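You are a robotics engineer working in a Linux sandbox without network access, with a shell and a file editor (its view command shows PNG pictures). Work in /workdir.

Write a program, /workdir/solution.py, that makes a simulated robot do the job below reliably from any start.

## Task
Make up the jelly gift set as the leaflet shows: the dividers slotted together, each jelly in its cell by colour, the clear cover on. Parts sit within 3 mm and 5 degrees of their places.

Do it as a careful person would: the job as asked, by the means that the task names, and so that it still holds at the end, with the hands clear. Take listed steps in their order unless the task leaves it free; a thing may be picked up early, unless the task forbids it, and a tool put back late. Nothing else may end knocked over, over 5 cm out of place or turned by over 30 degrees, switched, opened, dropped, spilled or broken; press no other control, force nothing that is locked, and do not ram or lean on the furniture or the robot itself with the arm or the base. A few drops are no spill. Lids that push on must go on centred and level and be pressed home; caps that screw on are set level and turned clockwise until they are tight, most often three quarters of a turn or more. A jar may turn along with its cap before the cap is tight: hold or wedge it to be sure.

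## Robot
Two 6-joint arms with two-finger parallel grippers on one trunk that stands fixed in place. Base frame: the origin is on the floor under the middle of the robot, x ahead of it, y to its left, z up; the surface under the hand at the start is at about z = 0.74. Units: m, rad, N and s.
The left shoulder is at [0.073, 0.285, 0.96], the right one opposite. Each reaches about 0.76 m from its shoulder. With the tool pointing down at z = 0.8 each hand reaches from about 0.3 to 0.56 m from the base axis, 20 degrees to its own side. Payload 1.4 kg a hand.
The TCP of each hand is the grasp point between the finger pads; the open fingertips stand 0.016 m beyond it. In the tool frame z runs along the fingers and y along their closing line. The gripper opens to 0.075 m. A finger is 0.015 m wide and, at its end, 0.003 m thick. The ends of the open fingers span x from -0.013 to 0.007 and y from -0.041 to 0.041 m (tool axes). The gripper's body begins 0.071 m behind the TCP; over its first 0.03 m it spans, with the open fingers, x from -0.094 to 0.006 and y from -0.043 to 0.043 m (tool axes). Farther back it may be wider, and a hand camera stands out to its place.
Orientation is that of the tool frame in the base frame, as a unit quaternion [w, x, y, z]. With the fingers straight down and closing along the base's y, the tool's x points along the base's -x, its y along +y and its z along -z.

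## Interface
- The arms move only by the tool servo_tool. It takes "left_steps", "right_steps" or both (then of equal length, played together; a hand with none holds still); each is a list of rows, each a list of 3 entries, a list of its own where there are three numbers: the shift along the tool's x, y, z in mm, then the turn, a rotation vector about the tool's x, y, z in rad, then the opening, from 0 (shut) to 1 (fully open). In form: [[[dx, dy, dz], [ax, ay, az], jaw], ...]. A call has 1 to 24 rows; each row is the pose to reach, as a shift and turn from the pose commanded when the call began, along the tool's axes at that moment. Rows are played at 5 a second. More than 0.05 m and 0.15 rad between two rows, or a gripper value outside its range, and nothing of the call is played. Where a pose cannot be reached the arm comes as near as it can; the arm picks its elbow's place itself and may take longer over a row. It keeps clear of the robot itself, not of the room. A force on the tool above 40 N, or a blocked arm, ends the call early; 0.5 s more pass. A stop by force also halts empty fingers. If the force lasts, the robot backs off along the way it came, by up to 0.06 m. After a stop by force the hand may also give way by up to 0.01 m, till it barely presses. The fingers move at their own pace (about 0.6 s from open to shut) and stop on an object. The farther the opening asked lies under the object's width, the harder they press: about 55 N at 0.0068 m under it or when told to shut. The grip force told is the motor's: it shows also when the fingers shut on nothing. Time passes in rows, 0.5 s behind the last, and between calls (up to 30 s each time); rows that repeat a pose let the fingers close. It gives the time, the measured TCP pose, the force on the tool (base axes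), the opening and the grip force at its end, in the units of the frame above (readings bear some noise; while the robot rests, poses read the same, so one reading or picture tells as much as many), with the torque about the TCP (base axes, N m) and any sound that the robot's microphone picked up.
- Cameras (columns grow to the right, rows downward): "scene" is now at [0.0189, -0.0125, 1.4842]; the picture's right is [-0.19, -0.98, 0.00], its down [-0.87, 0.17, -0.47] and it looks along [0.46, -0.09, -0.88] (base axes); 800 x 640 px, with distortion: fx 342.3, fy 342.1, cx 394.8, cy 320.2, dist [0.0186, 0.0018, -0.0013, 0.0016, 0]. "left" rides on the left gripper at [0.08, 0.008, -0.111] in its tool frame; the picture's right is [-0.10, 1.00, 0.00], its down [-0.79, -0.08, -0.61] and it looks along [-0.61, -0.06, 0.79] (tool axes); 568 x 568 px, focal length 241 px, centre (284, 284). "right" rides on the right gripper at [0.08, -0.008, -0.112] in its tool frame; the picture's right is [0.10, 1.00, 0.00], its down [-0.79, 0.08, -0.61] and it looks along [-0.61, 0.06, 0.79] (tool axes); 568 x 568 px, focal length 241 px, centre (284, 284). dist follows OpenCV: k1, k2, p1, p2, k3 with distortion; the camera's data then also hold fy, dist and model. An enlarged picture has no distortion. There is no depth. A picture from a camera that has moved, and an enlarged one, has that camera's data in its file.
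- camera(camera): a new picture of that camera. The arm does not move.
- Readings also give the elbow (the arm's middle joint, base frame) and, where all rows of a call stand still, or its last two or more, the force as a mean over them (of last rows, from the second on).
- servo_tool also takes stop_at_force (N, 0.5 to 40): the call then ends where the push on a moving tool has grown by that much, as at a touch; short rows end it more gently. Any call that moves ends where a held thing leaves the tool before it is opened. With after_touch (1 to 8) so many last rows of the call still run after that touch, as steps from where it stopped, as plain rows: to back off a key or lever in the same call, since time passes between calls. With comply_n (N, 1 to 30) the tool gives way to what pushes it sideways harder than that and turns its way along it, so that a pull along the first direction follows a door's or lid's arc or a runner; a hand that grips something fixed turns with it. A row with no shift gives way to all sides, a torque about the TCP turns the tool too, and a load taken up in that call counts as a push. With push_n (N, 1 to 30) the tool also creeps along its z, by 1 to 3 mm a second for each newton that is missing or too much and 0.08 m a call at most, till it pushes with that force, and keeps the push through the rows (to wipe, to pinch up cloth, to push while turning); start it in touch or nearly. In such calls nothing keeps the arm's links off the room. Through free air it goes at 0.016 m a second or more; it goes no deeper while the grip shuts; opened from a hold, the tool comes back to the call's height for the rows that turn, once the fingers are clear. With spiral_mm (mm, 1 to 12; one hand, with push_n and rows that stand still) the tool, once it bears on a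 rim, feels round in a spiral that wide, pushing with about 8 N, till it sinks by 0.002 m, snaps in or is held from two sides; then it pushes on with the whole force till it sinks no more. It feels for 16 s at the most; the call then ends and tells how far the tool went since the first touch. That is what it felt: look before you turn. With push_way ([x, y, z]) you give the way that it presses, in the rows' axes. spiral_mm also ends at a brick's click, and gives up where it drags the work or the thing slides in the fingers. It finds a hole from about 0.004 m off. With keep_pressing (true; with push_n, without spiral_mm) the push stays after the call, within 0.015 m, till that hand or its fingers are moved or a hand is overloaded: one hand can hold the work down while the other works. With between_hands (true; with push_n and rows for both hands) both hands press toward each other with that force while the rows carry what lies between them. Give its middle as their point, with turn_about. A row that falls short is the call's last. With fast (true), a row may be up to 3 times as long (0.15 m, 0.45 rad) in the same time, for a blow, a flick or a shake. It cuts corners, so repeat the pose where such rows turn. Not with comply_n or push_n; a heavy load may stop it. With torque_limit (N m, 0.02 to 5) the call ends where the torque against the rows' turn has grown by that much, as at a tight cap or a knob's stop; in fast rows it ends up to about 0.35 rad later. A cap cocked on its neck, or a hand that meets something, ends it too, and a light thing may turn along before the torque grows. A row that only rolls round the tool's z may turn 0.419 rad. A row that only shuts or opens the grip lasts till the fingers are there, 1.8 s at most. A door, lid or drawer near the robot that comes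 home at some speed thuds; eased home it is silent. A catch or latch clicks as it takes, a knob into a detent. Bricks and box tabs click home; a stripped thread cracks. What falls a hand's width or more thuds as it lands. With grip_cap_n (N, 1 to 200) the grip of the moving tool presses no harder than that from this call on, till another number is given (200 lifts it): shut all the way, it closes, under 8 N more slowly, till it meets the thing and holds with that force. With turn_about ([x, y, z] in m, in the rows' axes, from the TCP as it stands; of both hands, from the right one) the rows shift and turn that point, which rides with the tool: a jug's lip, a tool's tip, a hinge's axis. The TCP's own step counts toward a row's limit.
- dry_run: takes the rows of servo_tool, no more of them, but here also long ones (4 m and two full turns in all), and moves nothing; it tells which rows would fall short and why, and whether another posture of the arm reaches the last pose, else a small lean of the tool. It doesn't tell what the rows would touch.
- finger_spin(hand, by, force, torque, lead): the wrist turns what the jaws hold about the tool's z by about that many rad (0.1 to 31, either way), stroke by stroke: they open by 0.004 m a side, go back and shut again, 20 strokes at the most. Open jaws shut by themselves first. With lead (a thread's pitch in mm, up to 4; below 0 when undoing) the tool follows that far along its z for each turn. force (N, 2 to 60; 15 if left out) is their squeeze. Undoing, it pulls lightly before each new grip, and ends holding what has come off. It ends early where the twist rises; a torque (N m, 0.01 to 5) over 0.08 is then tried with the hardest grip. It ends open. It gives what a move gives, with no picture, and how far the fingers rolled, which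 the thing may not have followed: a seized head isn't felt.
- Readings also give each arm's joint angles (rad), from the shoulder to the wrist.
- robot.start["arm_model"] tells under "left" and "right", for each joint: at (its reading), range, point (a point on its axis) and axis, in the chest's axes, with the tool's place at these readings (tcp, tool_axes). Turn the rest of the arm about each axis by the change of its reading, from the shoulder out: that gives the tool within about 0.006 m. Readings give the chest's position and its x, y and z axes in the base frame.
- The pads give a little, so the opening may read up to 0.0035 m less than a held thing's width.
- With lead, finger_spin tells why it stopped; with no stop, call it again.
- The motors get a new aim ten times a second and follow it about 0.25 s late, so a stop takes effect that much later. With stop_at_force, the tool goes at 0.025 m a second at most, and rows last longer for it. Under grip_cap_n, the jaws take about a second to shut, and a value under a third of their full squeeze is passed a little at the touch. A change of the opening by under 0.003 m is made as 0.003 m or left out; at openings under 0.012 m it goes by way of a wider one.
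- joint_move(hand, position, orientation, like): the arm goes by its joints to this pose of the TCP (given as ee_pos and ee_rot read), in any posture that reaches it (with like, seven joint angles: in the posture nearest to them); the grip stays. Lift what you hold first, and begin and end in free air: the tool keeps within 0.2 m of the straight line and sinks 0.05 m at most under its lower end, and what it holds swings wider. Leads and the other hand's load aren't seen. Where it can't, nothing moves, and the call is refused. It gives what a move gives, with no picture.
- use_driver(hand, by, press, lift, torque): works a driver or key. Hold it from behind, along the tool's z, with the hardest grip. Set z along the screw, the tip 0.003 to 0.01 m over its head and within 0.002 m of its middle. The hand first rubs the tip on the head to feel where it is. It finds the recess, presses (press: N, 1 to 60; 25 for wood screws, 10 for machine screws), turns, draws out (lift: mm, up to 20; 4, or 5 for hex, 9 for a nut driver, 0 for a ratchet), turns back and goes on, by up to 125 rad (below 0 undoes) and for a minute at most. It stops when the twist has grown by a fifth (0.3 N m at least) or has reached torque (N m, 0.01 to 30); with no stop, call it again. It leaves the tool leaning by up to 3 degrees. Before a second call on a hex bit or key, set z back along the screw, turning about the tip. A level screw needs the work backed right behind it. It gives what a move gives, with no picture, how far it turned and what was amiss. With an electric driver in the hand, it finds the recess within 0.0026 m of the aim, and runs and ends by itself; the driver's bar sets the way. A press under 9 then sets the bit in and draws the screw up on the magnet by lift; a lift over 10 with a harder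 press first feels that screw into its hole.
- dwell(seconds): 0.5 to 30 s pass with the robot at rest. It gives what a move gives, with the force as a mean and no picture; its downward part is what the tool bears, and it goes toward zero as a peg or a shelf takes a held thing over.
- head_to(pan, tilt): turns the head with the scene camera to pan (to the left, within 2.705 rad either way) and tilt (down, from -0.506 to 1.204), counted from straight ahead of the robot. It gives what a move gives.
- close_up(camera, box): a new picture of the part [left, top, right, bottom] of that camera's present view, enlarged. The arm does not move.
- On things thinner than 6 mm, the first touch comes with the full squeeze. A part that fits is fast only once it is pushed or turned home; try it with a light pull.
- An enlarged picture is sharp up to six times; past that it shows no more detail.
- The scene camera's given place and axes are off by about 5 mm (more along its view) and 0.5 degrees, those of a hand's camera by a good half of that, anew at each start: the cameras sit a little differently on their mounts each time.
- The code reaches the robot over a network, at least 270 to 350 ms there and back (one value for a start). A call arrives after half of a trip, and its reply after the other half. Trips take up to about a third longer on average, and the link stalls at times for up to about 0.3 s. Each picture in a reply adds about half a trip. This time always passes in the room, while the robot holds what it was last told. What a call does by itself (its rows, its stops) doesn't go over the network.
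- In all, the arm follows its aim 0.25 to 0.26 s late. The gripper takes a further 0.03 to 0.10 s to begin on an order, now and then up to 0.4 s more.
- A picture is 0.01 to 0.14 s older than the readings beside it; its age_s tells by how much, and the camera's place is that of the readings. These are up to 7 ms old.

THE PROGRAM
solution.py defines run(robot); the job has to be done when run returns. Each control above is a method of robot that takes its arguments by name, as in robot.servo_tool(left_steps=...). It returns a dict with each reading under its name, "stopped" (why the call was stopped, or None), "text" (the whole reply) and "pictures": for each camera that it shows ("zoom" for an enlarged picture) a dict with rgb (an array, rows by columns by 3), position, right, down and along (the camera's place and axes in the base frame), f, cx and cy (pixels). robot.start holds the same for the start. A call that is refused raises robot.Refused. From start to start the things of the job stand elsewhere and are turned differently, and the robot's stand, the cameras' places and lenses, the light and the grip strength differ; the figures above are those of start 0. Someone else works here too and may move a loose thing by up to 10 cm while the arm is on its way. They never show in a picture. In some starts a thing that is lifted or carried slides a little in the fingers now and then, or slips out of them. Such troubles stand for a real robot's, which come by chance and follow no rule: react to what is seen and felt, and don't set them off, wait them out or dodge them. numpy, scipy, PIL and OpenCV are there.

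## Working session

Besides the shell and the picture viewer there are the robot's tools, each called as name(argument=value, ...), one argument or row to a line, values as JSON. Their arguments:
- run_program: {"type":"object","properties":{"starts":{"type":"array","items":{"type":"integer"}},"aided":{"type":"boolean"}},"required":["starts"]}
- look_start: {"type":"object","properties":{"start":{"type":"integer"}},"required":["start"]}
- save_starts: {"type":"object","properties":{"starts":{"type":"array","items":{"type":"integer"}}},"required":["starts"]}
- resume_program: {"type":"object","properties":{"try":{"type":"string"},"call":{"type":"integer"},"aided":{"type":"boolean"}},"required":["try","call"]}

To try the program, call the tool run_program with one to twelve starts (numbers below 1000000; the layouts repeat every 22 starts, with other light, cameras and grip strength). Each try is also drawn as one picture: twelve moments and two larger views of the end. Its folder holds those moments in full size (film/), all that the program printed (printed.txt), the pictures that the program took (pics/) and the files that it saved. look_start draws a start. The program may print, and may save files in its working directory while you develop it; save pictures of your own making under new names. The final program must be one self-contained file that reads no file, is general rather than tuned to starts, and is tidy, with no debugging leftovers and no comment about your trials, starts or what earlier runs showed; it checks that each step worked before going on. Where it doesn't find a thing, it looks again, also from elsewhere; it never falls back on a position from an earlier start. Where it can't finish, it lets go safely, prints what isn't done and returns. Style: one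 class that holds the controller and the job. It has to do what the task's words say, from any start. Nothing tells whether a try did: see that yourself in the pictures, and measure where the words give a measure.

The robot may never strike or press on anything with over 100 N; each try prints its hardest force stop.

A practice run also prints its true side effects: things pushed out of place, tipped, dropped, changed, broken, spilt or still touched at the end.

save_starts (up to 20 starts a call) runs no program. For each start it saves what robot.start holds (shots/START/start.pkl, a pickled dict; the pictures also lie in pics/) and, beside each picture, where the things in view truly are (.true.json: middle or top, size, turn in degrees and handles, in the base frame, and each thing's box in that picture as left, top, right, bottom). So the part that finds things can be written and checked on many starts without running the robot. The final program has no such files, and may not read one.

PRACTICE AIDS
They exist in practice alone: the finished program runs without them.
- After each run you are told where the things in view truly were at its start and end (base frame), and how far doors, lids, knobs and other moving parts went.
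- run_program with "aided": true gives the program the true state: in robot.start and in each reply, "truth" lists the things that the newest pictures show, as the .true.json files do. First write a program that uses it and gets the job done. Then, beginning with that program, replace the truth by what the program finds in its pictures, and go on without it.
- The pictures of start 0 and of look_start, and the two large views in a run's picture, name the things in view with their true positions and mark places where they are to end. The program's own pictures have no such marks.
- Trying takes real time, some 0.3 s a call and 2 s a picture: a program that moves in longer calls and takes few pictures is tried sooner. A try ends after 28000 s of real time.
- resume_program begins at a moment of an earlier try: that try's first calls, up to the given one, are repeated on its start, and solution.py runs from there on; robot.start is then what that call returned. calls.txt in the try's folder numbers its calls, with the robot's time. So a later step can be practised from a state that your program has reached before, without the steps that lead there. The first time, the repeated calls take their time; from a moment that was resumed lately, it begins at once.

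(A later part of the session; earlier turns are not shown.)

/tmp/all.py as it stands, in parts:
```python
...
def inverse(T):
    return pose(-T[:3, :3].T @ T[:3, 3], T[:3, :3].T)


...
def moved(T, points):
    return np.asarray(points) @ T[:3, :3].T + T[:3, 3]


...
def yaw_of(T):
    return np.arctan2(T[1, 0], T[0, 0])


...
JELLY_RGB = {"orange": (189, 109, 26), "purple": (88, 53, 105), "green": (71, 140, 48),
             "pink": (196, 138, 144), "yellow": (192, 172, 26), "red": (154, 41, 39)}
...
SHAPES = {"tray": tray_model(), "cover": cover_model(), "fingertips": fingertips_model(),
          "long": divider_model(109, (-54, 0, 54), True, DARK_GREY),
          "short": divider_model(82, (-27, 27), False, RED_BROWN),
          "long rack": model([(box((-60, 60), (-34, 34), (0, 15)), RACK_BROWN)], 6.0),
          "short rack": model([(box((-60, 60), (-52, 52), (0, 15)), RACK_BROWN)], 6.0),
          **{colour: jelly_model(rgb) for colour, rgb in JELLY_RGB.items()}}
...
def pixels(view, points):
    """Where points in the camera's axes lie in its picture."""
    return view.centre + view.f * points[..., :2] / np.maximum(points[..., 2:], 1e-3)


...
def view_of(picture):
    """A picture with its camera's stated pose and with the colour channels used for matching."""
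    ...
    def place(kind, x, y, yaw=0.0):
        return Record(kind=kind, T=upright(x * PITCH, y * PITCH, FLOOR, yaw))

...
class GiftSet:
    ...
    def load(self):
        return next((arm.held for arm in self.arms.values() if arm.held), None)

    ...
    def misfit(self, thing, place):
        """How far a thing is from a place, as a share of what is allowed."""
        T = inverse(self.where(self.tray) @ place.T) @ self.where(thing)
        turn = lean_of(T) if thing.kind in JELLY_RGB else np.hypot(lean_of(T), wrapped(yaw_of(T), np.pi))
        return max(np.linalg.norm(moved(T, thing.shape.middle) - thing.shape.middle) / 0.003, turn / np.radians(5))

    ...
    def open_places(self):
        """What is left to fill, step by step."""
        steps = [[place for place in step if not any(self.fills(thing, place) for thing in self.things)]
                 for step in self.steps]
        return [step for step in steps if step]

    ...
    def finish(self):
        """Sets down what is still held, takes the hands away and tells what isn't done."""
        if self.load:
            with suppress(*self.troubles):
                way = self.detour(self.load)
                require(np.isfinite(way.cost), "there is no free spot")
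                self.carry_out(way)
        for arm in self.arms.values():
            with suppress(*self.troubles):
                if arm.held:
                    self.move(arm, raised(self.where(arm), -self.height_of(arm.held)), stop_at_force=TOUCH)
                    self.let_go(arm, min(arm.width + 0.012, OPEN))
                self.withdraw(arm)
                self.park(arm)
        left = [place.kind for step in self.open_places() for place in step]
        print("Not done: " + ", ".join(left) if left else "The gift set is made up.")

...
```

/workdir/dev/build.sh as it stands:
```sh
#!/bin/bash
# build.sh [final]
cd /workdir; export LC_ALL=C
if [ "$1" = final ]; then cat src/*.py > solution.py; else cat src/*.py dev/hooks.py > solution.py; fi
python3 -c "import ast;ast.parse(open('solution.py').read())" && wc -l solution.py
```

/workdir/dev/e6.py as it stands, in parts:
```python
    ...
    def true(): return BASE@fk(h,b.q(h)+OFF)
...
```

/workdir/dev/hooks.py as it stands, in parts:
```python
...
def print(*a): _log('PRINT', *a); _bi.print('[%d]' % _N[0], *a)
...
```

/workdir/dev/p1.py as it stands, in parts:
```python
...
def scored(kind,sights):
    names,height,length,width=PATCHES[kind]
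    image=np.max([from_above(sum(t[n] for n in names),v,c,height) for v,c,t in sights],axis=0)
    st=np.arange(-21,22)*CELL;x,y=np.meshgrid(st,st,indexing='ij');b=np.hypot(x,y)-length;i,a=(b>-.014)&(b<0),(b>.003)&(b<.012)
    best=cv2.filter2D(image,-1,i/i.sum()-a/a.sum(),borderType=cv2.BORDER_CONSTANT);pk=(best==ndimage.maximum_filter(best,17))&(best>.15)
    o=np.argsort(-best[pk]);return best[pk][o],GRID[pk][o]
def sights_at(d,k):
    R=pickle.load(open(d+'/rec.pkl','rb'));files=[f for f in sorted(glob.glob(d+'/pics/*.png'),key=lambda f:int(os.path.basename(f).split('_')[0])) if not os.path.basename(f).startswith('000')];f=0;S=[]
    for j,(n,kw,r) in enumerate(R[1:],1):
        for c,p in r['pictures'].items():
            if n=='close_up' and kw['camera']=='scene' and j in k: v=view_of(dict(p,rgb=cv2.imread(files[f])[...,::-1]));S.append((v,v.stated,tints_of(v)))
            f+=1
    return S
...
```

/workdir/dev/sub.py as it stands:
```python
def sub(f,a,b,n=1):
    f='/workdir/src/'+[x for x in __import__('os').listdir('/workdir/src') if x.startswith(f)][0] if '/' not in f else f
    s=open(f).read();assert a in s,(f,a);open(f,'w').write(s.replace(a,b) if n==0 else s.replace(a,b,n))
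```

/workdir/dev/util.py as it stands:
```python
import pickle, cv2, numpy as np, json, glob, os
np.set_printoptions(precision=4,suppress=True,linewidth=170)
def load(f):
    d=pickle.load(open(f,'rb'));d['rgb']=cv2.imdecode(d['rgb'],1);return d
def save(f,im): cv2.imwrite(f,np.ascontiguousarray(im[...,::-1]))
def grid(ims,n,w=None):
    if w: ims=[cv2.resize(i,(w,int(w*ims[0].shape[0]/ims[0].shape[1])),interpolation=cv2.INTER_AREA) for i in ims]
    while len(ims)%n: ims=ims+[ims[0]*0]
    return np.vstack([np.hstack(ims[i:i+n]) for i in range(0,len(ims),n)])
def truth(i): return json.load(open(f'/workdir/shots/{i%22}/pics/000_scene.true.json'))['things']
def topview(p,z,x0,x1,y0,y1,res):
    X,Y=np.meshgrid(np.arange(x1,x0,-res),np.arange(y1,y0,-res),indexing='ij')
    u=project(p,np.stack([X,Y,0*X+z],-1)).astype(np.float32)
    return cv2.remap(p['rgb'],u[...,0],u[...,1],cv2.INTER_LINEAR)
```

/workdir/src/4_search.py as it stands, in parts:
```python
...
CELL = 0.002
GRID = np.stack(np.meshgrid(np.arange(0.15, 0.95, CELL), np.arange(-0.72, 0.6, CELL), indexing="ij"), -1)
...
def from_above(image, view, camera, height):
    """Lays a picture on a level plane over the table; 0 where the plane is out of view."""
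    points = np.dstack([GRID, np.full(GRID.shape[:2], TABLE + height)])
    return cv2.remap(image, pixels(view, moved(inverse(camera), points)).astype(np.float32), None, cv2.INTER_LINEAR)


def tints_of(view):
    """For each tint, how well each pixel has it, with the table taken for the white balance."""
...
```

```bash
cd /workdir && cat /tmp/a2; grep -n "FIT\|END" runs/027_start84/log.txt | cut -c1-900 | tail -22;  grep -n "END" runs/027_start83/log.txt | cut -c1-900; grep "FIT or" runs/027_start83/log.txt
```

```text
bright orange true (0.69, 38) (0.73, 59) (0.74, 37) false (0.21, 86, 0.47, 0.49) (0.18, 87, 0.76, -0.14) (0.17, 64, 0.76, -0.19)
bright purple true (0.88, 31) (0.88, 53) (0.89, 75) false (0.23, 65, 0.86, -0.23) (0.23, 36, 0.85, -0.32) (0.22, 76, 0.8, -0.11)
bright green true (0.79, 86) (0.82, 86) (0.83, 61) false (0.33, 78, 0.39, 0.45) (0.31, 77, 0.39, 0.44) (0.3, 74, 0.39, 0.4)
bright pink true (0.47, 86) (0.62, 86) (0.64, 61) false (0.36, 54, 0.81, -0.11) (0.34, 76, 0.82, -0.11) (0.32, 24, 0.85, -0.11)
bright yellow true (0.44, 86) (0.56, 37) (0.56, 81) false (0.69, 35, 0.52, 0.41) (0.68, 39, 0.47, 0.35) (0.67, 58, 0.47, 0.4)
bright red true (0.82, 82) (0.83, 38) (0.84, 60) false (0.7, 39, 0.53, 0.53) (0.69, 83, 0.54, 0.52) (0.68, 74, 0.49, 0.52)
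bright tray [(0.68, 86), (0.71, 61)] cover [(0.75, 86), (0.86, 61)] short rack [(0.82, 38), (0.85, 37)] long rack [(0.81, 86), (0.85, 37)] short [(0.84, 37), (0.86, 81)] long [(0.86, 37), (0.86, 86)] orange [(0.88, 38), (0.89, 81)] purple [(0.87, 38), (0.87, 81)] green [(0.91, 37), (0.92, 38)] pink [(0.58, 86), (0.69, 86)] yellow [(0.9, 37), (0.92, 81)] red [(0.9, 38), (0.91, 86)]
glare tray [(0.71, 86), (0.73, 61)] cover [(0.84, 86), (0.9, 37)] short rack [(0.81, 38), (0.84, 37)] long rack [(0.77, 86), (0.83, 81)] short [(0.84, 37), (0.86, 81)] long [(0.86, 37), (0.86, 86)] orange [(0.88, 38), (0.88, 81)] purple [(0.87, 38), (0.88, 81)] green [(0.89, 38), (0.91, 37)] pink [(0.83, 81), (0.85, 37)] yellow [(0.88, 37), (0.9, 81)] red [(0.88, 38), (0.9, 38)]
47: 45  113s   FIT  
79: 76  164s   FIT lo 0.36(-0.0 -0.1 0.4)1.8 est-true (1.2 -0.2 0.4) tilt 1.8/0
113:110  216s   FIT lo 0.20(0.1 -0.5 0.3)1.0 est-true (-0.3 0.0 0.3) tilt 1.0/0
143:138  264s   FIT sh 0.11(-0.2 0.1 -0.2)0.4 est-true (-1.3 0.6 -0.2) tilt 0.3/0
175:169  315s   FIT sh 0.36(-0.4 -0.3 -1.0)1.5 est-true (1.2 -0.1 -1.0) tilt 1.5/0
208:201  368s   FIT sh 0.21(-0.1 0.2 -0.6)0.5 est-true (0.0 -1.2 -0.6) tilt 0.4/0
241:231  421s   FIT or 0.39(1.1 -0.0 0.1)0.2 est-true (-398.4 123.5 6.1) tilt 0.1/0
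272:259  467s   FIT pu 0.63(-0.7 1.7 0.2)0.2 est-true (-263.6 113.1 6.3) tilt 0.2/0
297:278  504s   FIT gr 0.35(1.0 0.1 0.1)0.3 est-true (0.9 -1.1 0.1) tilt 0.4/0
327:302  544s   FIT pi 0.29(-0.3 0.8 0.2)0.4 est-true (1.1 -2.0 0.2) tilt 0.4/0
355:325  585s   FIT ye 0.51(-0.2 1.5 0.2)0.1 est-true (-0.2 0.5 0.2) tilt 0.1/0
382:347  624s   FIT re 0.13(0.3 0.1 0.2)0.4 est-true (-0.1 -0.1 0.3) tilt 0.4/0
410:371  658s   FIT pu 0.61(1.0 -1.5 0.2)0.4 est-true (-261.8 109.7 6.2) tilt 0.4/0
449:406  717s   FIT re 0.12(0.3 0.0 0.2)0.4 est-true (0.1 -1.1 0.2) tilt 0.4/0
494:446  789s   FIT ye 0.36(0.9 -0.6 0.2)0.4 est-true (-0.3 -2.2 0.2) tilt 0.4/0
524:470  830s   FIT pi 0.61(0.9 1.6 0.2)0.3 est-true (-1.2 0.2 0.4) tilt 0.3/0
556:498  875s   FIT gr 0.18(-0.5 0.0 0.2)0.3 est-true (-0.7 -0.9 0.3) tilt 0.2/0
580:516  910s   FIT pu 0.14(-0.3 0.1 0.2)0.4 est-true (-1.5 -1.3 0.3) tilt 0.4/0
608:539  954s   FIT or 0.29(-0.9 -0.1 0.1)0.3 est-true (-0.8 -2.1 0.1) tilt 0.3/0
646:578 1025s   FIT co 0.12(-0.1 -0.1 -0.3)0.0 
651:582 1033s END co 0.19(-0.4 0.2 -0.3)0.1 sh 0.20(-0.6 -0.0 0.0)0.1 sh 0.11(-0.2 -0.2 0.0)0.1 sh 0.12(-0.1 0.3 0.0)0.2 lo 0.15(-0.2 -0.4 0.1)0.0 lo 0.10(-0.2 -0.2 0.1)0.0 or 0.37(-1.1 0.0 0.2)0.8 or 0.44(1.3 -0.3 0.2)0.4 pu 0.72(1.3 -1.7 0.3)0.2 pu 0.22(-0.4 0.4 0.3)1.1 gr 0.48(1.4 -0.4 0.3)0.3 gr 0.39(-0.9 0.7 0.3)0.8 pi 0.75(1.0 2.0 0.3)0.8 pi 0.19(-0.4 0.3 0.3)0.7 ye 0.45(0.0 1.3 0.3)0.6 ye 0.32(0.7 -0.7 0.2)0.6 re 0.20(0.5 -0.2 0.3)0.7 re 0.17(0.2 -0.2 0.4)0.7
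547:480  855s END co 0.35(-0.7 0.7 -0.1)0.2 sh 0.19(0.5 0.2 0.0)0.1 sh 0.04(-0.0 -0.1 0.0)0.1 sh 0.15(-0.4 0.1 0.0)0.0 lo 0.11(-0.3 0.2 0.0)0.0 lo 0.10(-0.3 0.0 0.0)0.1 or 0.22(0.3 -0.0 0.1)1.1 or 0.87(1.1 -2.3 0.5)0.7 pu 0.31(0.4 -0.8 0.3)0.5 pu 0.16(-0.4 0.2 0.1)0.8 gr 0.28(0.4 -0.6 0.3)0.4 gr 0.35(1.1 0.1 0.0)0.9 pi 0.72(0.8 -2.0 0.3)0.9 pi 0.45(0.7 1.2 0.1)0.9 ye 0.15(0.1 0.1 0.3)0.8 ye 0.15(-0.1 -0.4 0.1)0.7 re 0.23(0.5 0.4 0.3)0.8 re 0.53(1.5 0.3 0.3)0.8
210  373s   FIT or 0.62(1.0 -1.6 0.1)0.2 est-true (0.1 -0.0 0.1) tilt 0.2/0
437  779s   FIT or 0.29(0.5 -0.6 0.3)0.5 est-true (161.7 -107.0 0.4) tilt 0.6/0
```

```bash
cd /workdir && cat /tmp/a1; cat > dev/acc.py <<'EOF'
# true jelly errors against the estimates at the end; the tray's pose is refined with the dividers
import pickle,sys,glob,re,numpy as np
P=(("orange","purple","green","pink"),("yellow","red","red","yellow"),("pink","green","purple","orange"))
pl=[(c,(j-1.5)*54,(1-i)*54) for i,r in enumerate(P) for j,c in enumerate(r)]+[('long',0,y) for y in(27,-27)]+[('short',x,0) for x in(-54,0,54)]
rows=[];wrap=lambda a,p:(a+p/2)%p-p/2
for d in sorted(sum((glob.glob('runs/'+a+'_*') for a in sys.argv[1:]),[])):
    R=pickle.load(open(d+'/rec.pkl','rb'));T=[r['truth'] for n,k,r in R if r.get('truth') and r['pictures']][-2:]
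    tray=[t for tr in T for t in tr if 'tray' in t['name']][-1];seen={(t['name'],*t['centre']):t for tr in T for t in tr}
    div=[t for t in seen.values() if 'divider' in t['name']]
    yaw=tray['yaw']+np.mean([0]+[wrap(t['yaw']-tray['yaw'],90) for t in div]);a=np.radians(wrap(yaw+51.6,180)-51.6);M=np.array([[np.cos(a),np.sin(a)],[-np.sin(a),np.cos(a)]]);E=[]
    for t in seen.values():
        p=M@(np.array(t['centre'][:2])-tray['centre'][:2])*1e3;c=[q for q in pl if t['name'].startswith(q[0])]
        if c: q=min(c,key=lambda q:np.linalg.norm(p-q[1:]));E.append((q,p-q[1:]))
    off=np.mean([(0,0)]+[e for q,e in E if q[0] in('long','short')],0)
    end=[l for l in open(d+'/log.txt') if ' END ' in l][0];est={}
    for k,x,y in re.findall(r'(\w\w) [\d.]+\((\S+) (\S+) \S+\)',end): est.setdefault(k,[]).append(np.array([float(x),float(y)]))
    for q,e in E:
        if q[0] in('long','short') or np.linalg.norm(e)>9: continue
        e=e-off;s=min(est[q[0][:2]],key=lambda s:np.linalg.norm(s-e));rows.append((*q[1:],*e,*s,int(d.split('start')[1])))
r=np.array(rows);t,s=r[:,2:4],r[:,4:6];n=np.linalg.norm(t,axis=1)
print(len(r),'true mean',t.mean(0).round(2),'sd',t.std(0).round(2),'| est sd',s.std(0).round(2),'| true-est',(t-s).mean(0).round(2),(t-s).std(0).round(2))
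print('pct',np.percentile(n,(50,90,97,99,100)).round(2))
for k in np.argsort(-n)[:12]: print(r[k].round(1),n[k].round(1),np.linalg.norm(s[k]).round(1))
for y in(54,0,-54): print(y,*[t[(r[:,0]==x)&(r[:,1]==y)].mean(0).round(1).tolist()+t[(r[:,0]==x)&(r[:,1]==y)].std(0).round(1).tolist() for x in(-81,-27,27,81)])
EOF
python3 dev/acc.py 022 024 027
```

```text
plain tray [(0.66, 78), (0.67, 24)] cover [(0.77, 88), (0.83, 89)] short rack [(0.55, 84), (0.72, 54)] long rack [(0.7, 85), (0.71, 63)] short [(0.48, 84), (0.54, 84)] long [(0.82, 63), (0.83, 70)] orange [(0.86, 28), (0.86, 56)] purple [(0.86, 48), (0.87, 27)] green [(0.88, 63), (0.88, 72)] pink [(0.83, 27), (0.84, 27)] yellow [(0.84, 72), (0.88, 27)] red [(0.87, 27), (0.88, 38)]
359 true mean [ 0.22 -0.12] sd [0.74 0.75] | est sd [0.7  0.72] | true-est [-0.    0.04] [0.39 0.43]
pct [0.94 1.64 2.05 2.32 2.55]
[-81.  -54.    2.5   0.3   1.7   0.7  72. ] 2.5 1.8
[81.  54.  -1.   2.2 -0.8  0.8 76. ] 2.4 1.1
[-27.  -54.    1.9  -1.4   0.8  -0.3  65. ] 2.4 0.9
[ 81.  -54.   -1.9   1.4  -1.4   1.6  89. ] 2.3 2.1
[ 81.  -54.    1.2   2.    0.4   1.7  57. ] 2.3 1.7
[-27.    0.   -2.   -1.2  -1.4  -0.7  74. ] 2.3 1.6
[-81.   54.    1.1  -1.9   1.1  -2.3  83. ] 2.2 2.5
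[-81.  -54.    1.4   1.6   1.    2.   84. ] 2.1 2.2
[-27.   54.   -1.7   1.3  -1.6   1.1  67. ] 2.1 1.9
[81.  54.   1.3 -1.6  0.8 -2.  83. ] 2.1 2.2
[-81.    0.    1.7  -1.1   2.   -0.4  66. ] 2.0 2.0
[-27.   54.   -0.7  -1.9  -0.5  -2.   86. ] 2.0 2.1
54 [0.2, -0.5, 0.7, 0.8] [-0.1, -0.6, 0.8, 1.1] [0.3, -0.3, 0.8, 0.7] [-0.2, -0.2, 0.7, 0.8]
0 [0.4, -0.2, 0.6, 0.7] [0.4, -0.4, 0.8, 0.7] [0.2, -0.2, 0.6, 0.7] [0.0, -0.0, 0.6, 0.7]
-54 [0.5, 0.2, 0.8, 0.7] [0.4, -0.1, 0.7, 0.6] [0.1, 0.1, 0.7, 0.7] [-0.2, 0.6, 0.9, 0.7]
```

```bash
cd /workdir && cat > /tmp/v1.py <<'EOF'
exec(open('/workdir/dev/c2.py').read().split("if __name__")[0])
D=pickle.load(open('cache/84.pkl','rb'));v=Record(**D['views'][0]);im=v.rgb.copy()
for k,T in D['things']:
    if 'short' in k:
        print(k,T[:3,3].round(4),np.degrees(yaw_of(T)).round(1))
        for p in pixels(v,moved(inverse(v.cam)@T,np.vstack(SHAPES[k].corners))): cv2.circle(im,tuple(p.astype(int).tolist()),1,(0,255,0),-1)
save('v/a.png',im)
EOF
rm -f v/a.png; python3 /tmp/v1.py
```

```text
short rack [0.3858 0.2461 0.74  ] -80.6
short [0.3836 0.2581 0.748 ] -80.3
short [0.3479 0.2525 0.748 ] -80.3
short [0.4182 0.2694 0.748 ] -80.4
```

View /workdir/v/a.png

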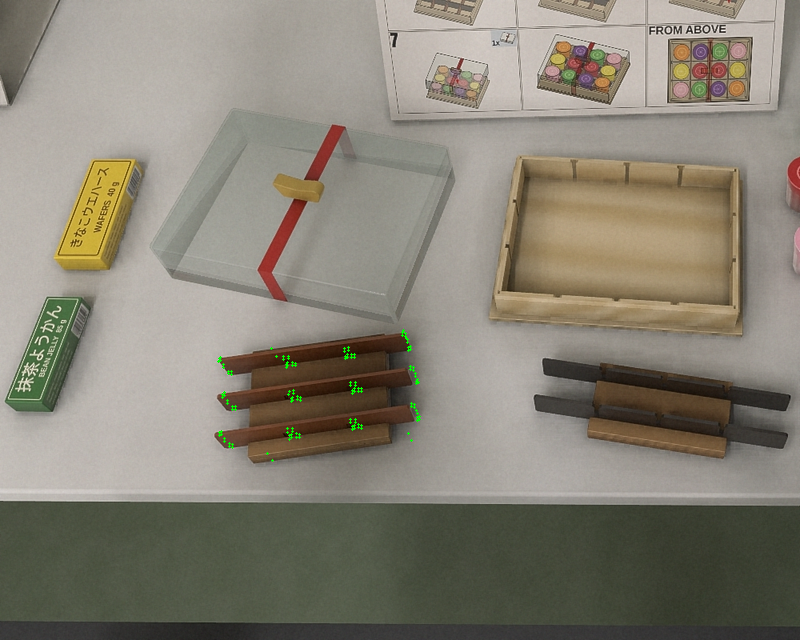

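```bash
cd /workdir && cat > /tmp/e4.py <<'EOF'
exec(open('dev/sub.py').read())
sub('9','''        left = [place.kind for step in self.open_places() for place in step]
''','''        left = [place.kind for step in self.steps for place in step
                if not any(thing.kind == place.kind and self.misfit(thing, place) < 1 for thing in self.things)]
''')
EOF
python3 /tmp/e4.py; python3 -c "
import json;d=json.load(open('/workdir/shots/200/pics/000_right.true.json'));print(d.keys());print(d['things'][:2])"
cat > dev/c5.py <<'EOF'
# share of each lid that is given its own tint, in start pictures of all cameras
exec(open('/workdir/dev/off.py').read())
out={}
for d in sorted(glob.glob('shots/*'))+sorted(glob.glob('runs/02[247]_*')):
    for cam in('right','scene'):
        if d.startswith('shots'): p=pickle.load(open(d+'/start.pkl','rb'))['pictures'][cam];tr=json.load(open(f'{d}/pics/000_{cam}.true.json'))['things']
        elif cam=='right':
            st=pickle.load(open(d+'/rec.pkl','rb'))[0][2];p=dict(st['pictures'][cam],rgb=cv2.imread(f'{d}/pics/000_{cam}.png')[...,::-1]);tr=json.load(open(f'shots/{int(d.split("start")[1])%22}/pics/000_{cam}.true.json'))['things']
        else: continue
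        v=view_of(p);t=tints_of(v)
        for x in tr:
            c=x['name'].split()[0]
            if c not in JELLY_RGB or cam=='scene': continue
            u=pixels(v,moved(inverse(v.stated),np.array(x['centre'])+(0,0,.022)))
            if (u<50).any() or (u>v.size-50).any() or u[1]>260: continue
            im=from_above(t[c]+t['pale '+c],v,v.stated,.044);st=np.arange(-21,22)*CELL;X,Y=np.meshgrid(st,st,indexing='ij');b=np.hypot(X,Y)-.0225;i,a=(b>-.014)&(b<0),(b>.003)&(b<.012)
            best=cv2.filter2D(im,-1,i/i.sum()-a/a.sum());near=np.linalg.norm(GRID-x['centre'][:2],axis=2)<.04
            out.setdefault(c,[]).append((round(float(best[near].max()),2),d.split('/')[1][-7:]))
for c,o in out.items(): print(c,len(o),sorted(o)[:4])
EOF
python3 dev/c5.py
```

```text
dict_keys(['time_s', 'things'])
[{'name': 'wooden gift tray', 'centre': [0.542, -0.038, 0.757], 'size': [0.239, 0.185, 0.034], 'yaw': -88.0, 'tilt': 0, 'foot_top_z': [0.74, 0.774], 'box': [304, 270, 461, 355]}, {'name': 'long divider', 'centre': [0.331, -0.014, 0.762], 'size': [0.218, 0.003, 0.028], 'yaw': -93.0, 'tilt': 0, 'foot_top_z': [0.748, 0.776], 'box': [367, 194, 528, 231]}]
orange 62 [(0.58, '211'), (0.72, '17'), (0.78, '212'), (0.85, '20')]
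purple 59 [(0.58, 'start56'), (0.92, '15'), (0.94, 'start79'), (0.96, '214')]
pink 66 [(0.87, '206'), (0.89, '216'), (0.9, '4'), (0.9, 'start83')]
red 30 [(0.86, '2'), (0.87, 'start68'), (0.88, 'start65'), (0.89, '204')]
green 55 [(0.8, '15'), (0.85, 'start60'), (0.86, 'start57'), (0.87, 'start56')]
yellow 16 [(0.39, 'start77'), (0.45, '203'), (0.54, 'start86'), (0.65, 'start63')]
```

```bash
cd /workdir && cat > dev/p4.py <<'EOF'
exec(open('/workdir/dev/p1.py').read().split("if __name__")[0])
for d,ks,c in(('026_start66',(97,98),'pink'),('026_start54',(95,96),'yellow'),('024_start67',(240,241),'orange'),('018_start51',(350,351),'red'),('026_start49',(85,86),'yellow')):
    S=sights_at('runs/'+d,ks);print(d,len(S),*([(round(float(a),2),b.round(2).tolist()) for a,b in zip(*scored(c,S))][:5] if S else []))
EOF
python3 dev/p4.py; dev/build.sh; echo "_LAY=2" >> solution.py
```

```text
026_start66 2 (0.9, [0.33, -0.39]) (0.87, [0.29, -0.16]) (0.23, [0.73, -0.04]) (0.22, [0.76, -0.35]) (0.21, [0.71, -0.02])
026_start54 2 (0.8, [0.67, -0.38]) (0.66, [0.51, -0.41]) (0.63, [0.56, 0.45]) (0.59, [0.47, 0.44]) (0.41, [0.52, 0.44])
024_start67 2 (0.98, [0.33, -0.31]) (0.81, [0.65, -0.28])
018_start51 2 (0.95, [0.52, -0.02]) (0.84, [0.52, -0.26]) (0.36, [0.82, -0.13]) (0.31, [0.7, -0.25]) (0.3, [0.68, -0.25])
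026_start49 2 (0.77, [0.67, -0.45]) (0.67, [0.42, -0.42]) (0.62, [0.55, 0.4]) (0.62, [0.47, 0.4]) (0.42, [0.52, 0.4])
1634 solution.py
```

run_program(
  starts=[66,86],
  aided=true,
)

```text
start 66: the program ran to its end; ended at 351 s after 155 calls; force stops 0; side effects: none; picture: runs/029_start66/film.png
truly, at the start (base frame, m): wooden gift tray middle [0.502, -0.044, 0.757], turned -88.0 degrees; long divider middle [0.313, -0.007, 0.762], turned -106.0 degrees; long divider middle [0.348, -0.017, 0.762], turned -106.0 degrees; short divider middle [0.287, 0.225, 0.762], turned -93.0 degrees; short divider middle [0.323, 0.223, 0.762], turned -93.0 degrees; short divider middle [0.359, 0.221, 0.762], turned -93.0 degrees; orange jelly middle [0.293, -0.324, 0.762], turned -162.0 degrees; purple jelly middle [0.354, -0.224, 0.762], turned -70.0 degrees; green jelly middle [0.572, -0.207, 0.762], turned -87.0 degrees; pink jelly middle [0.337, -0.397, 0.762], turned -96.0 degrees; yellow jelly middle [0.642, -0.363, 0.762], turned -149.0 degrees; red jelly middle [0.65, -0.15, 0.762], turned -72.0 degrees; red jelly middle [0.454, -0.479, 0.762], turned -89.0 degrees; yellow jelly middle [0.482, -0.409, 0.762], turned -88.0 degrees; pink jelly middle [0.468, -0.259, 0.762], turned -85.0 degrees; green jelly middle [0.355, -0.467, 0.762], turned 99.0 degrees
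truly, at the end (base frame, m): wooden gift tray middle [0.502, -0.044, 0.757], turned -88.0 degrees; long divider middle [0.313, -0.007, 0.762], turned -106.0 degrees; long divider middle [0.348, -0.017, 0.762], turned -106.0 degrees; short divider middle [0.287, 0.225, 0.762], turned -93.0 degrees; short divider middle [0.323, 0.223, 0.762], turned -93.0 degrees; short divider middle [0.359, 0.221, 0.762], turned -93.0 degrees; orange jelly middle [0.293, -0.324, 0.762], turned -162.0 degrees; purple jelly middle [0.354, -0.224, 0.762], turned -70.0 degrees; green jelly middle [0.517, -0.22, 0.762], turned -164.0 degrees; pink jelly middle [0.337, -0.397, 0.762], turned -96.0 degrees; yellow jelly middle [0.642, -0.363, 0.762], turned -149.0 degrees; red jelly middle [0.65, -0.15, 0.762], turned -72.0 degrees; red jelly middle [0.454, -0.479, 0.762], turned -89.0 degrees; yellow jelly middle [0.482, -0.409, 0.762], turned -88.0 degrees; pink jelly middle [0.444, 0.423, 0.762], turned -51.0 degrees; green jelly middle [0.355, -0.467, 0.762], turned 99.0 degrees
[43] lay: the left arm was stopped on its way: stopped in row 24 (left hand): the held thing left the tool; the commanded pose is now the measured one
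[113] seen True est-true (-0.9 -0.7 1.0) tilt 178.7/180
[146] the green doesn't come up: stopped in row 7 (right hand): the held thing left the tool; the commanded pose is now the measured one
[155] stood 2 est-true (0.3 -0.2 0.3) tilt 0.0/0
calls 155, 347 s, cpu 68 s; found 21; misfits co96.43 sh100.65 sh92.14 sh84.50 lo55.24 lo43.28 or84.16 or117.31 pu59.35 pu87.48 gr148.94 gr52.25 pi117.56 pi129.28 ye94.94 ye91.66 re137.05 re55.74

start 86: the program ran to its end; ended at 317 s after 147 calls; force stops 0; side effects: none; picture: runs/029_start86/film.png
truly, at the start (base frame, m): wooden gift tray middle [0.533, 0.014, 0.757], turned -93.0 degrees; long divider middle [0.312, -0.032, 0.762], turned -106.0 degrees; long divider middle [0.346, -0.041, 0.762], turned -106.0 degrees; short divider middle [0.295, 0.307, 0.762], turned -94.0 degrees; short divider middle [0.331, 0.304, 0.762], turned -94.0 degrees; short divider middle [0.367, 0.301, 0.762], turned -94.0 degrees; orange jelly middle [0.291, -0.221, 0.762], turned -89.0 degrees; purple jelly middle [0.365, -0.194, 0.762], turned -86.0 degrees; green jelly middle [0.628, -0.194, 0.762], turned 42.0 degrees; pink jelly middle [0.334, -0.307, 0.762], turned -55.0 degrees; yellow jelly middle [0.634, -0.3, 0.762], turned -135.0 degrees; red jelly middle [0.539, -0.291, 0.762], turned -66.0 degrees; red jelly middle [0.372, -0.387, 0.762], turned -98.0 degrees; yellow jelly middle [0.446, -0.365, 0.762], turned -55.0 degrees; pink jelly middle [0.544, -0.182, 0.762], turned -93.0 degrees; green jelly middle [0.357, -0.468, 0.762], turned -35.0 degrees
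truly, at the end (base frame, m): wooden gift tray middle [0.533, 0.014, 0.757], turned -93.0 degrees; long divider middle [0.312, -0.032, 0.762], turned -106.0 degrees; long divider middle [0.346, -0.041, 0.762], turned -106.0 degrees; short divider middle [0.295, 0.307, 0.762], turned -94.0 degrees; short divider middle [0.331, 0.304, 0.762], turned -94.0 degrees; short divider middle [0.367, 0.301, 0.762], turned -94.0 degrees; orange jelly middle [0.291, -0.221, 0.762], turned -89.0 degrees; purple jelly middle [0.365, -0.194, 0.762], turned -86.0 degrees; green jelly middle [0.628, -0.194, 0.762], turned 42.0 degrees; pink jelly middle [0.334, -0.307, 0.762], turned -55.0 degrees; yellow jelly middle [0.535, -0.391, 0.762], turned -107.0 degrees; red jelly middle [0.539, -0.291, 0.762], turned -66.0 degrees; red jelly middle [0.372, -0.387, 0.762], turned -98.0 degrees; yellow jelly middle [0.446, -0.365, 0.762], turned -55.0 degrees; pink jelly middle [0.544, -0.182, 0.762], turned -93.0 degrees; green jelly middle [0.357, -0.468, 0.762], turned -35.0 degrees
[34] lay: 'types.SimpleNamespace' object has no attribute 'goal'
[93] seen True est-true (3.2 -9.6 -0.4) tilt 178.8/180
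[147] stood 2 est-true (1.3 -9.9 -0.2) tilt 0.0/0
calls 147, 316 s, cpu 57 s; found 21; misfits co89.25 sh112.34 sh103.55 sh95.45 lo66.30 lo56.27 or80.82 or138.72 pu71.79 pu74.03 gr169.38 gr61.67 pi115.10 pi40.38 ye103.36 ye108.30 re135.75 re93.20
```

```bash
cd /workdir && W=170 dev/L 029_start66 33 66; W=170 dev/L 029_start66 136 156
```

```text
33 servo r 2 (-0.1 0.0 -0.0) F(-0 0 -1) w75.0 
33 WAY pink left cost 3.0 tilt 55 from (460 -253 785) to (440 320 757) TABLE
34 servo l 24 (-178.9 -350.3 424.0) F(-5 4 -1) w55.9 
35 servo l 11 (18.4 -195.3 83.6) F(0 1 0) w55.9 
36 see l tr94 pi82
37 servo l 12 (30.4 0.1 20.8) F(-2 4 0) w55.9 
38 see l tr46 pi57
38 miss (1.4 0.8)
39 servo l 1 (0.0 0.0 0.0) F(2 -4 0) w43.7 
40 see l tr43 pi*20
41 servo l 7 (-52.8 -0.6 -34.6) F(2 -3 -0) w43.5 
42 servo l 24 (119.4 306.9 -201.4) F(6 -1 -2) w43.5 
43 servo l 24 (23.4 265.6 -109.9) F(2 1 -2) w21.9 STOP24 the held thing left the t
43 PRINT lay: the left arm was stopped on its way: STOP24 the held thing left the t
44 servo l 1 (-0.0 0.0 0.0) F(0 0 1) w33.8 
45 servo l 7 (18.0 -5.9 -35.2) F(0 1 -0) w33.8 
46 servo l 24 (49.1 22.4 -194.2) F(0 2 -0) w33.8 
47 servo l 10 (-7.9 -16.7 -63.2) F(1 0 -1) w33.8 
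52 find pink 78 [52, 53] (437 421 765) et (3.2 -2.6 3.5) tilt 178.1/180
52 SURVEY missing []
52 WAY green right cost 2.0 tilt 35 from (566 -205 789) to (520 -260 757) TABLE
53 servo r 24 (-163.1 184.7 419.9) F(-0 1 1) w55.9 
54 servo r 1 (-0.1 -0.1 -0.1) F(-3 -1 0) w55.9 
55 see r tr84 gr100
56 servo r 12 (-21.2 -0.1 32.2) F(-1 -1 0) w55.9 
57 see r gr100
57 miss (2.3 0.4)
58 servo r 7 (-1.0 1.0 -0.6) F(-1 -2 1) w55.9 
59 see r gr98
59 miss (2.9 0.5)
60 servo r 7 (-2.3 -0.8 -2.1) F(-1 0 0) w55.9 
61 see r gr100
61 miss (0.1 0.7)
62 servo r 1 (0.0 0.0 0.0) F(-3 -2 2) w43.7 
63 see r gr*100
64 servo r 7 (38.3 -1.2 -48.4) F(0 1 -2) w43.7 
65 servo r 24 (-22.8 75.7 -1.3) F(3 1 -0) w43.7 
66 servo r 24 (-15.3 19.8 8.5) F(-6 -3 -0) w43.7 
136 see r tr64 gr80
136 FIT gr 59.06(171.6 -43.3 -8.0)82.9 et (1.1 0.5 -0.1) tilt 82.8/83
136 WAY green right cost 3.0 tilt 53 from (507 -215 764) to (480 -280 740) TABLE
137 servo r 24 (58.4 4.9 -23.8) F(-2 -2 0) w56.1 
138 servo r 6 (39.5 5.5 31.3) F(0 0 0) w56.1 
139 see r tr78 gr97
140 servo r 13 (33.1 -0.5 23.8) F(-0 -1 1) w56.1 
141 see r tr51
143 see sl tr75/69 gr82
143 miss (1.1 0.7)
144 servo r 1 (0.0 -0.0 0.0) F(-4 -4 1) w43.2 
145 see r tr51
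146 servo r 7 (-51.6 0.7 -36.9) F(-0 -1 -1) w31.7 STOP7 the held thing left the t
146 PRINT the green doesn't come up: STOP7 the held thing left the t
147 servo r 1 (-0.0 0.0 -0.0) F(1 -0 0) w43.2 
148 servo r 7 (-31.9 0.2 -23.7) F(-1 0 -2) w43.2 
149 servo r 24 (-173.0 -211.9 64.0) F(-1 0 -1) w43.2 
150 servo r 23 (59.5 -117.2 -65.9) F(1 -1 0) w43.2 
155 find green 1 [89, 94, 92] (511 -218 762) et (0.3 -0.3 0.3) tilt 0.0/0
155 SURVEY missing []
155 PRINT stood 2 et (0.3 -0.2 0.3) tilt 0.0/0
155 END co 96.43(-258.9 129.0 -5.8)0.1 sh 100.65(-203.9 222.7 1.6)0.1 sh 92.14(-168.0 219.5 1.7)0.1 sh 84.50(-132.2 216.3 1.7)0.1 lo 55.24(-44.2 -159.7 1.7)0.1 lo 43.28(-
```

```bash
cd /workdir && dev/build.sh && rm -rf runs/00* runs/010_* runs/011_*
```

```text
1634 solution.py
```

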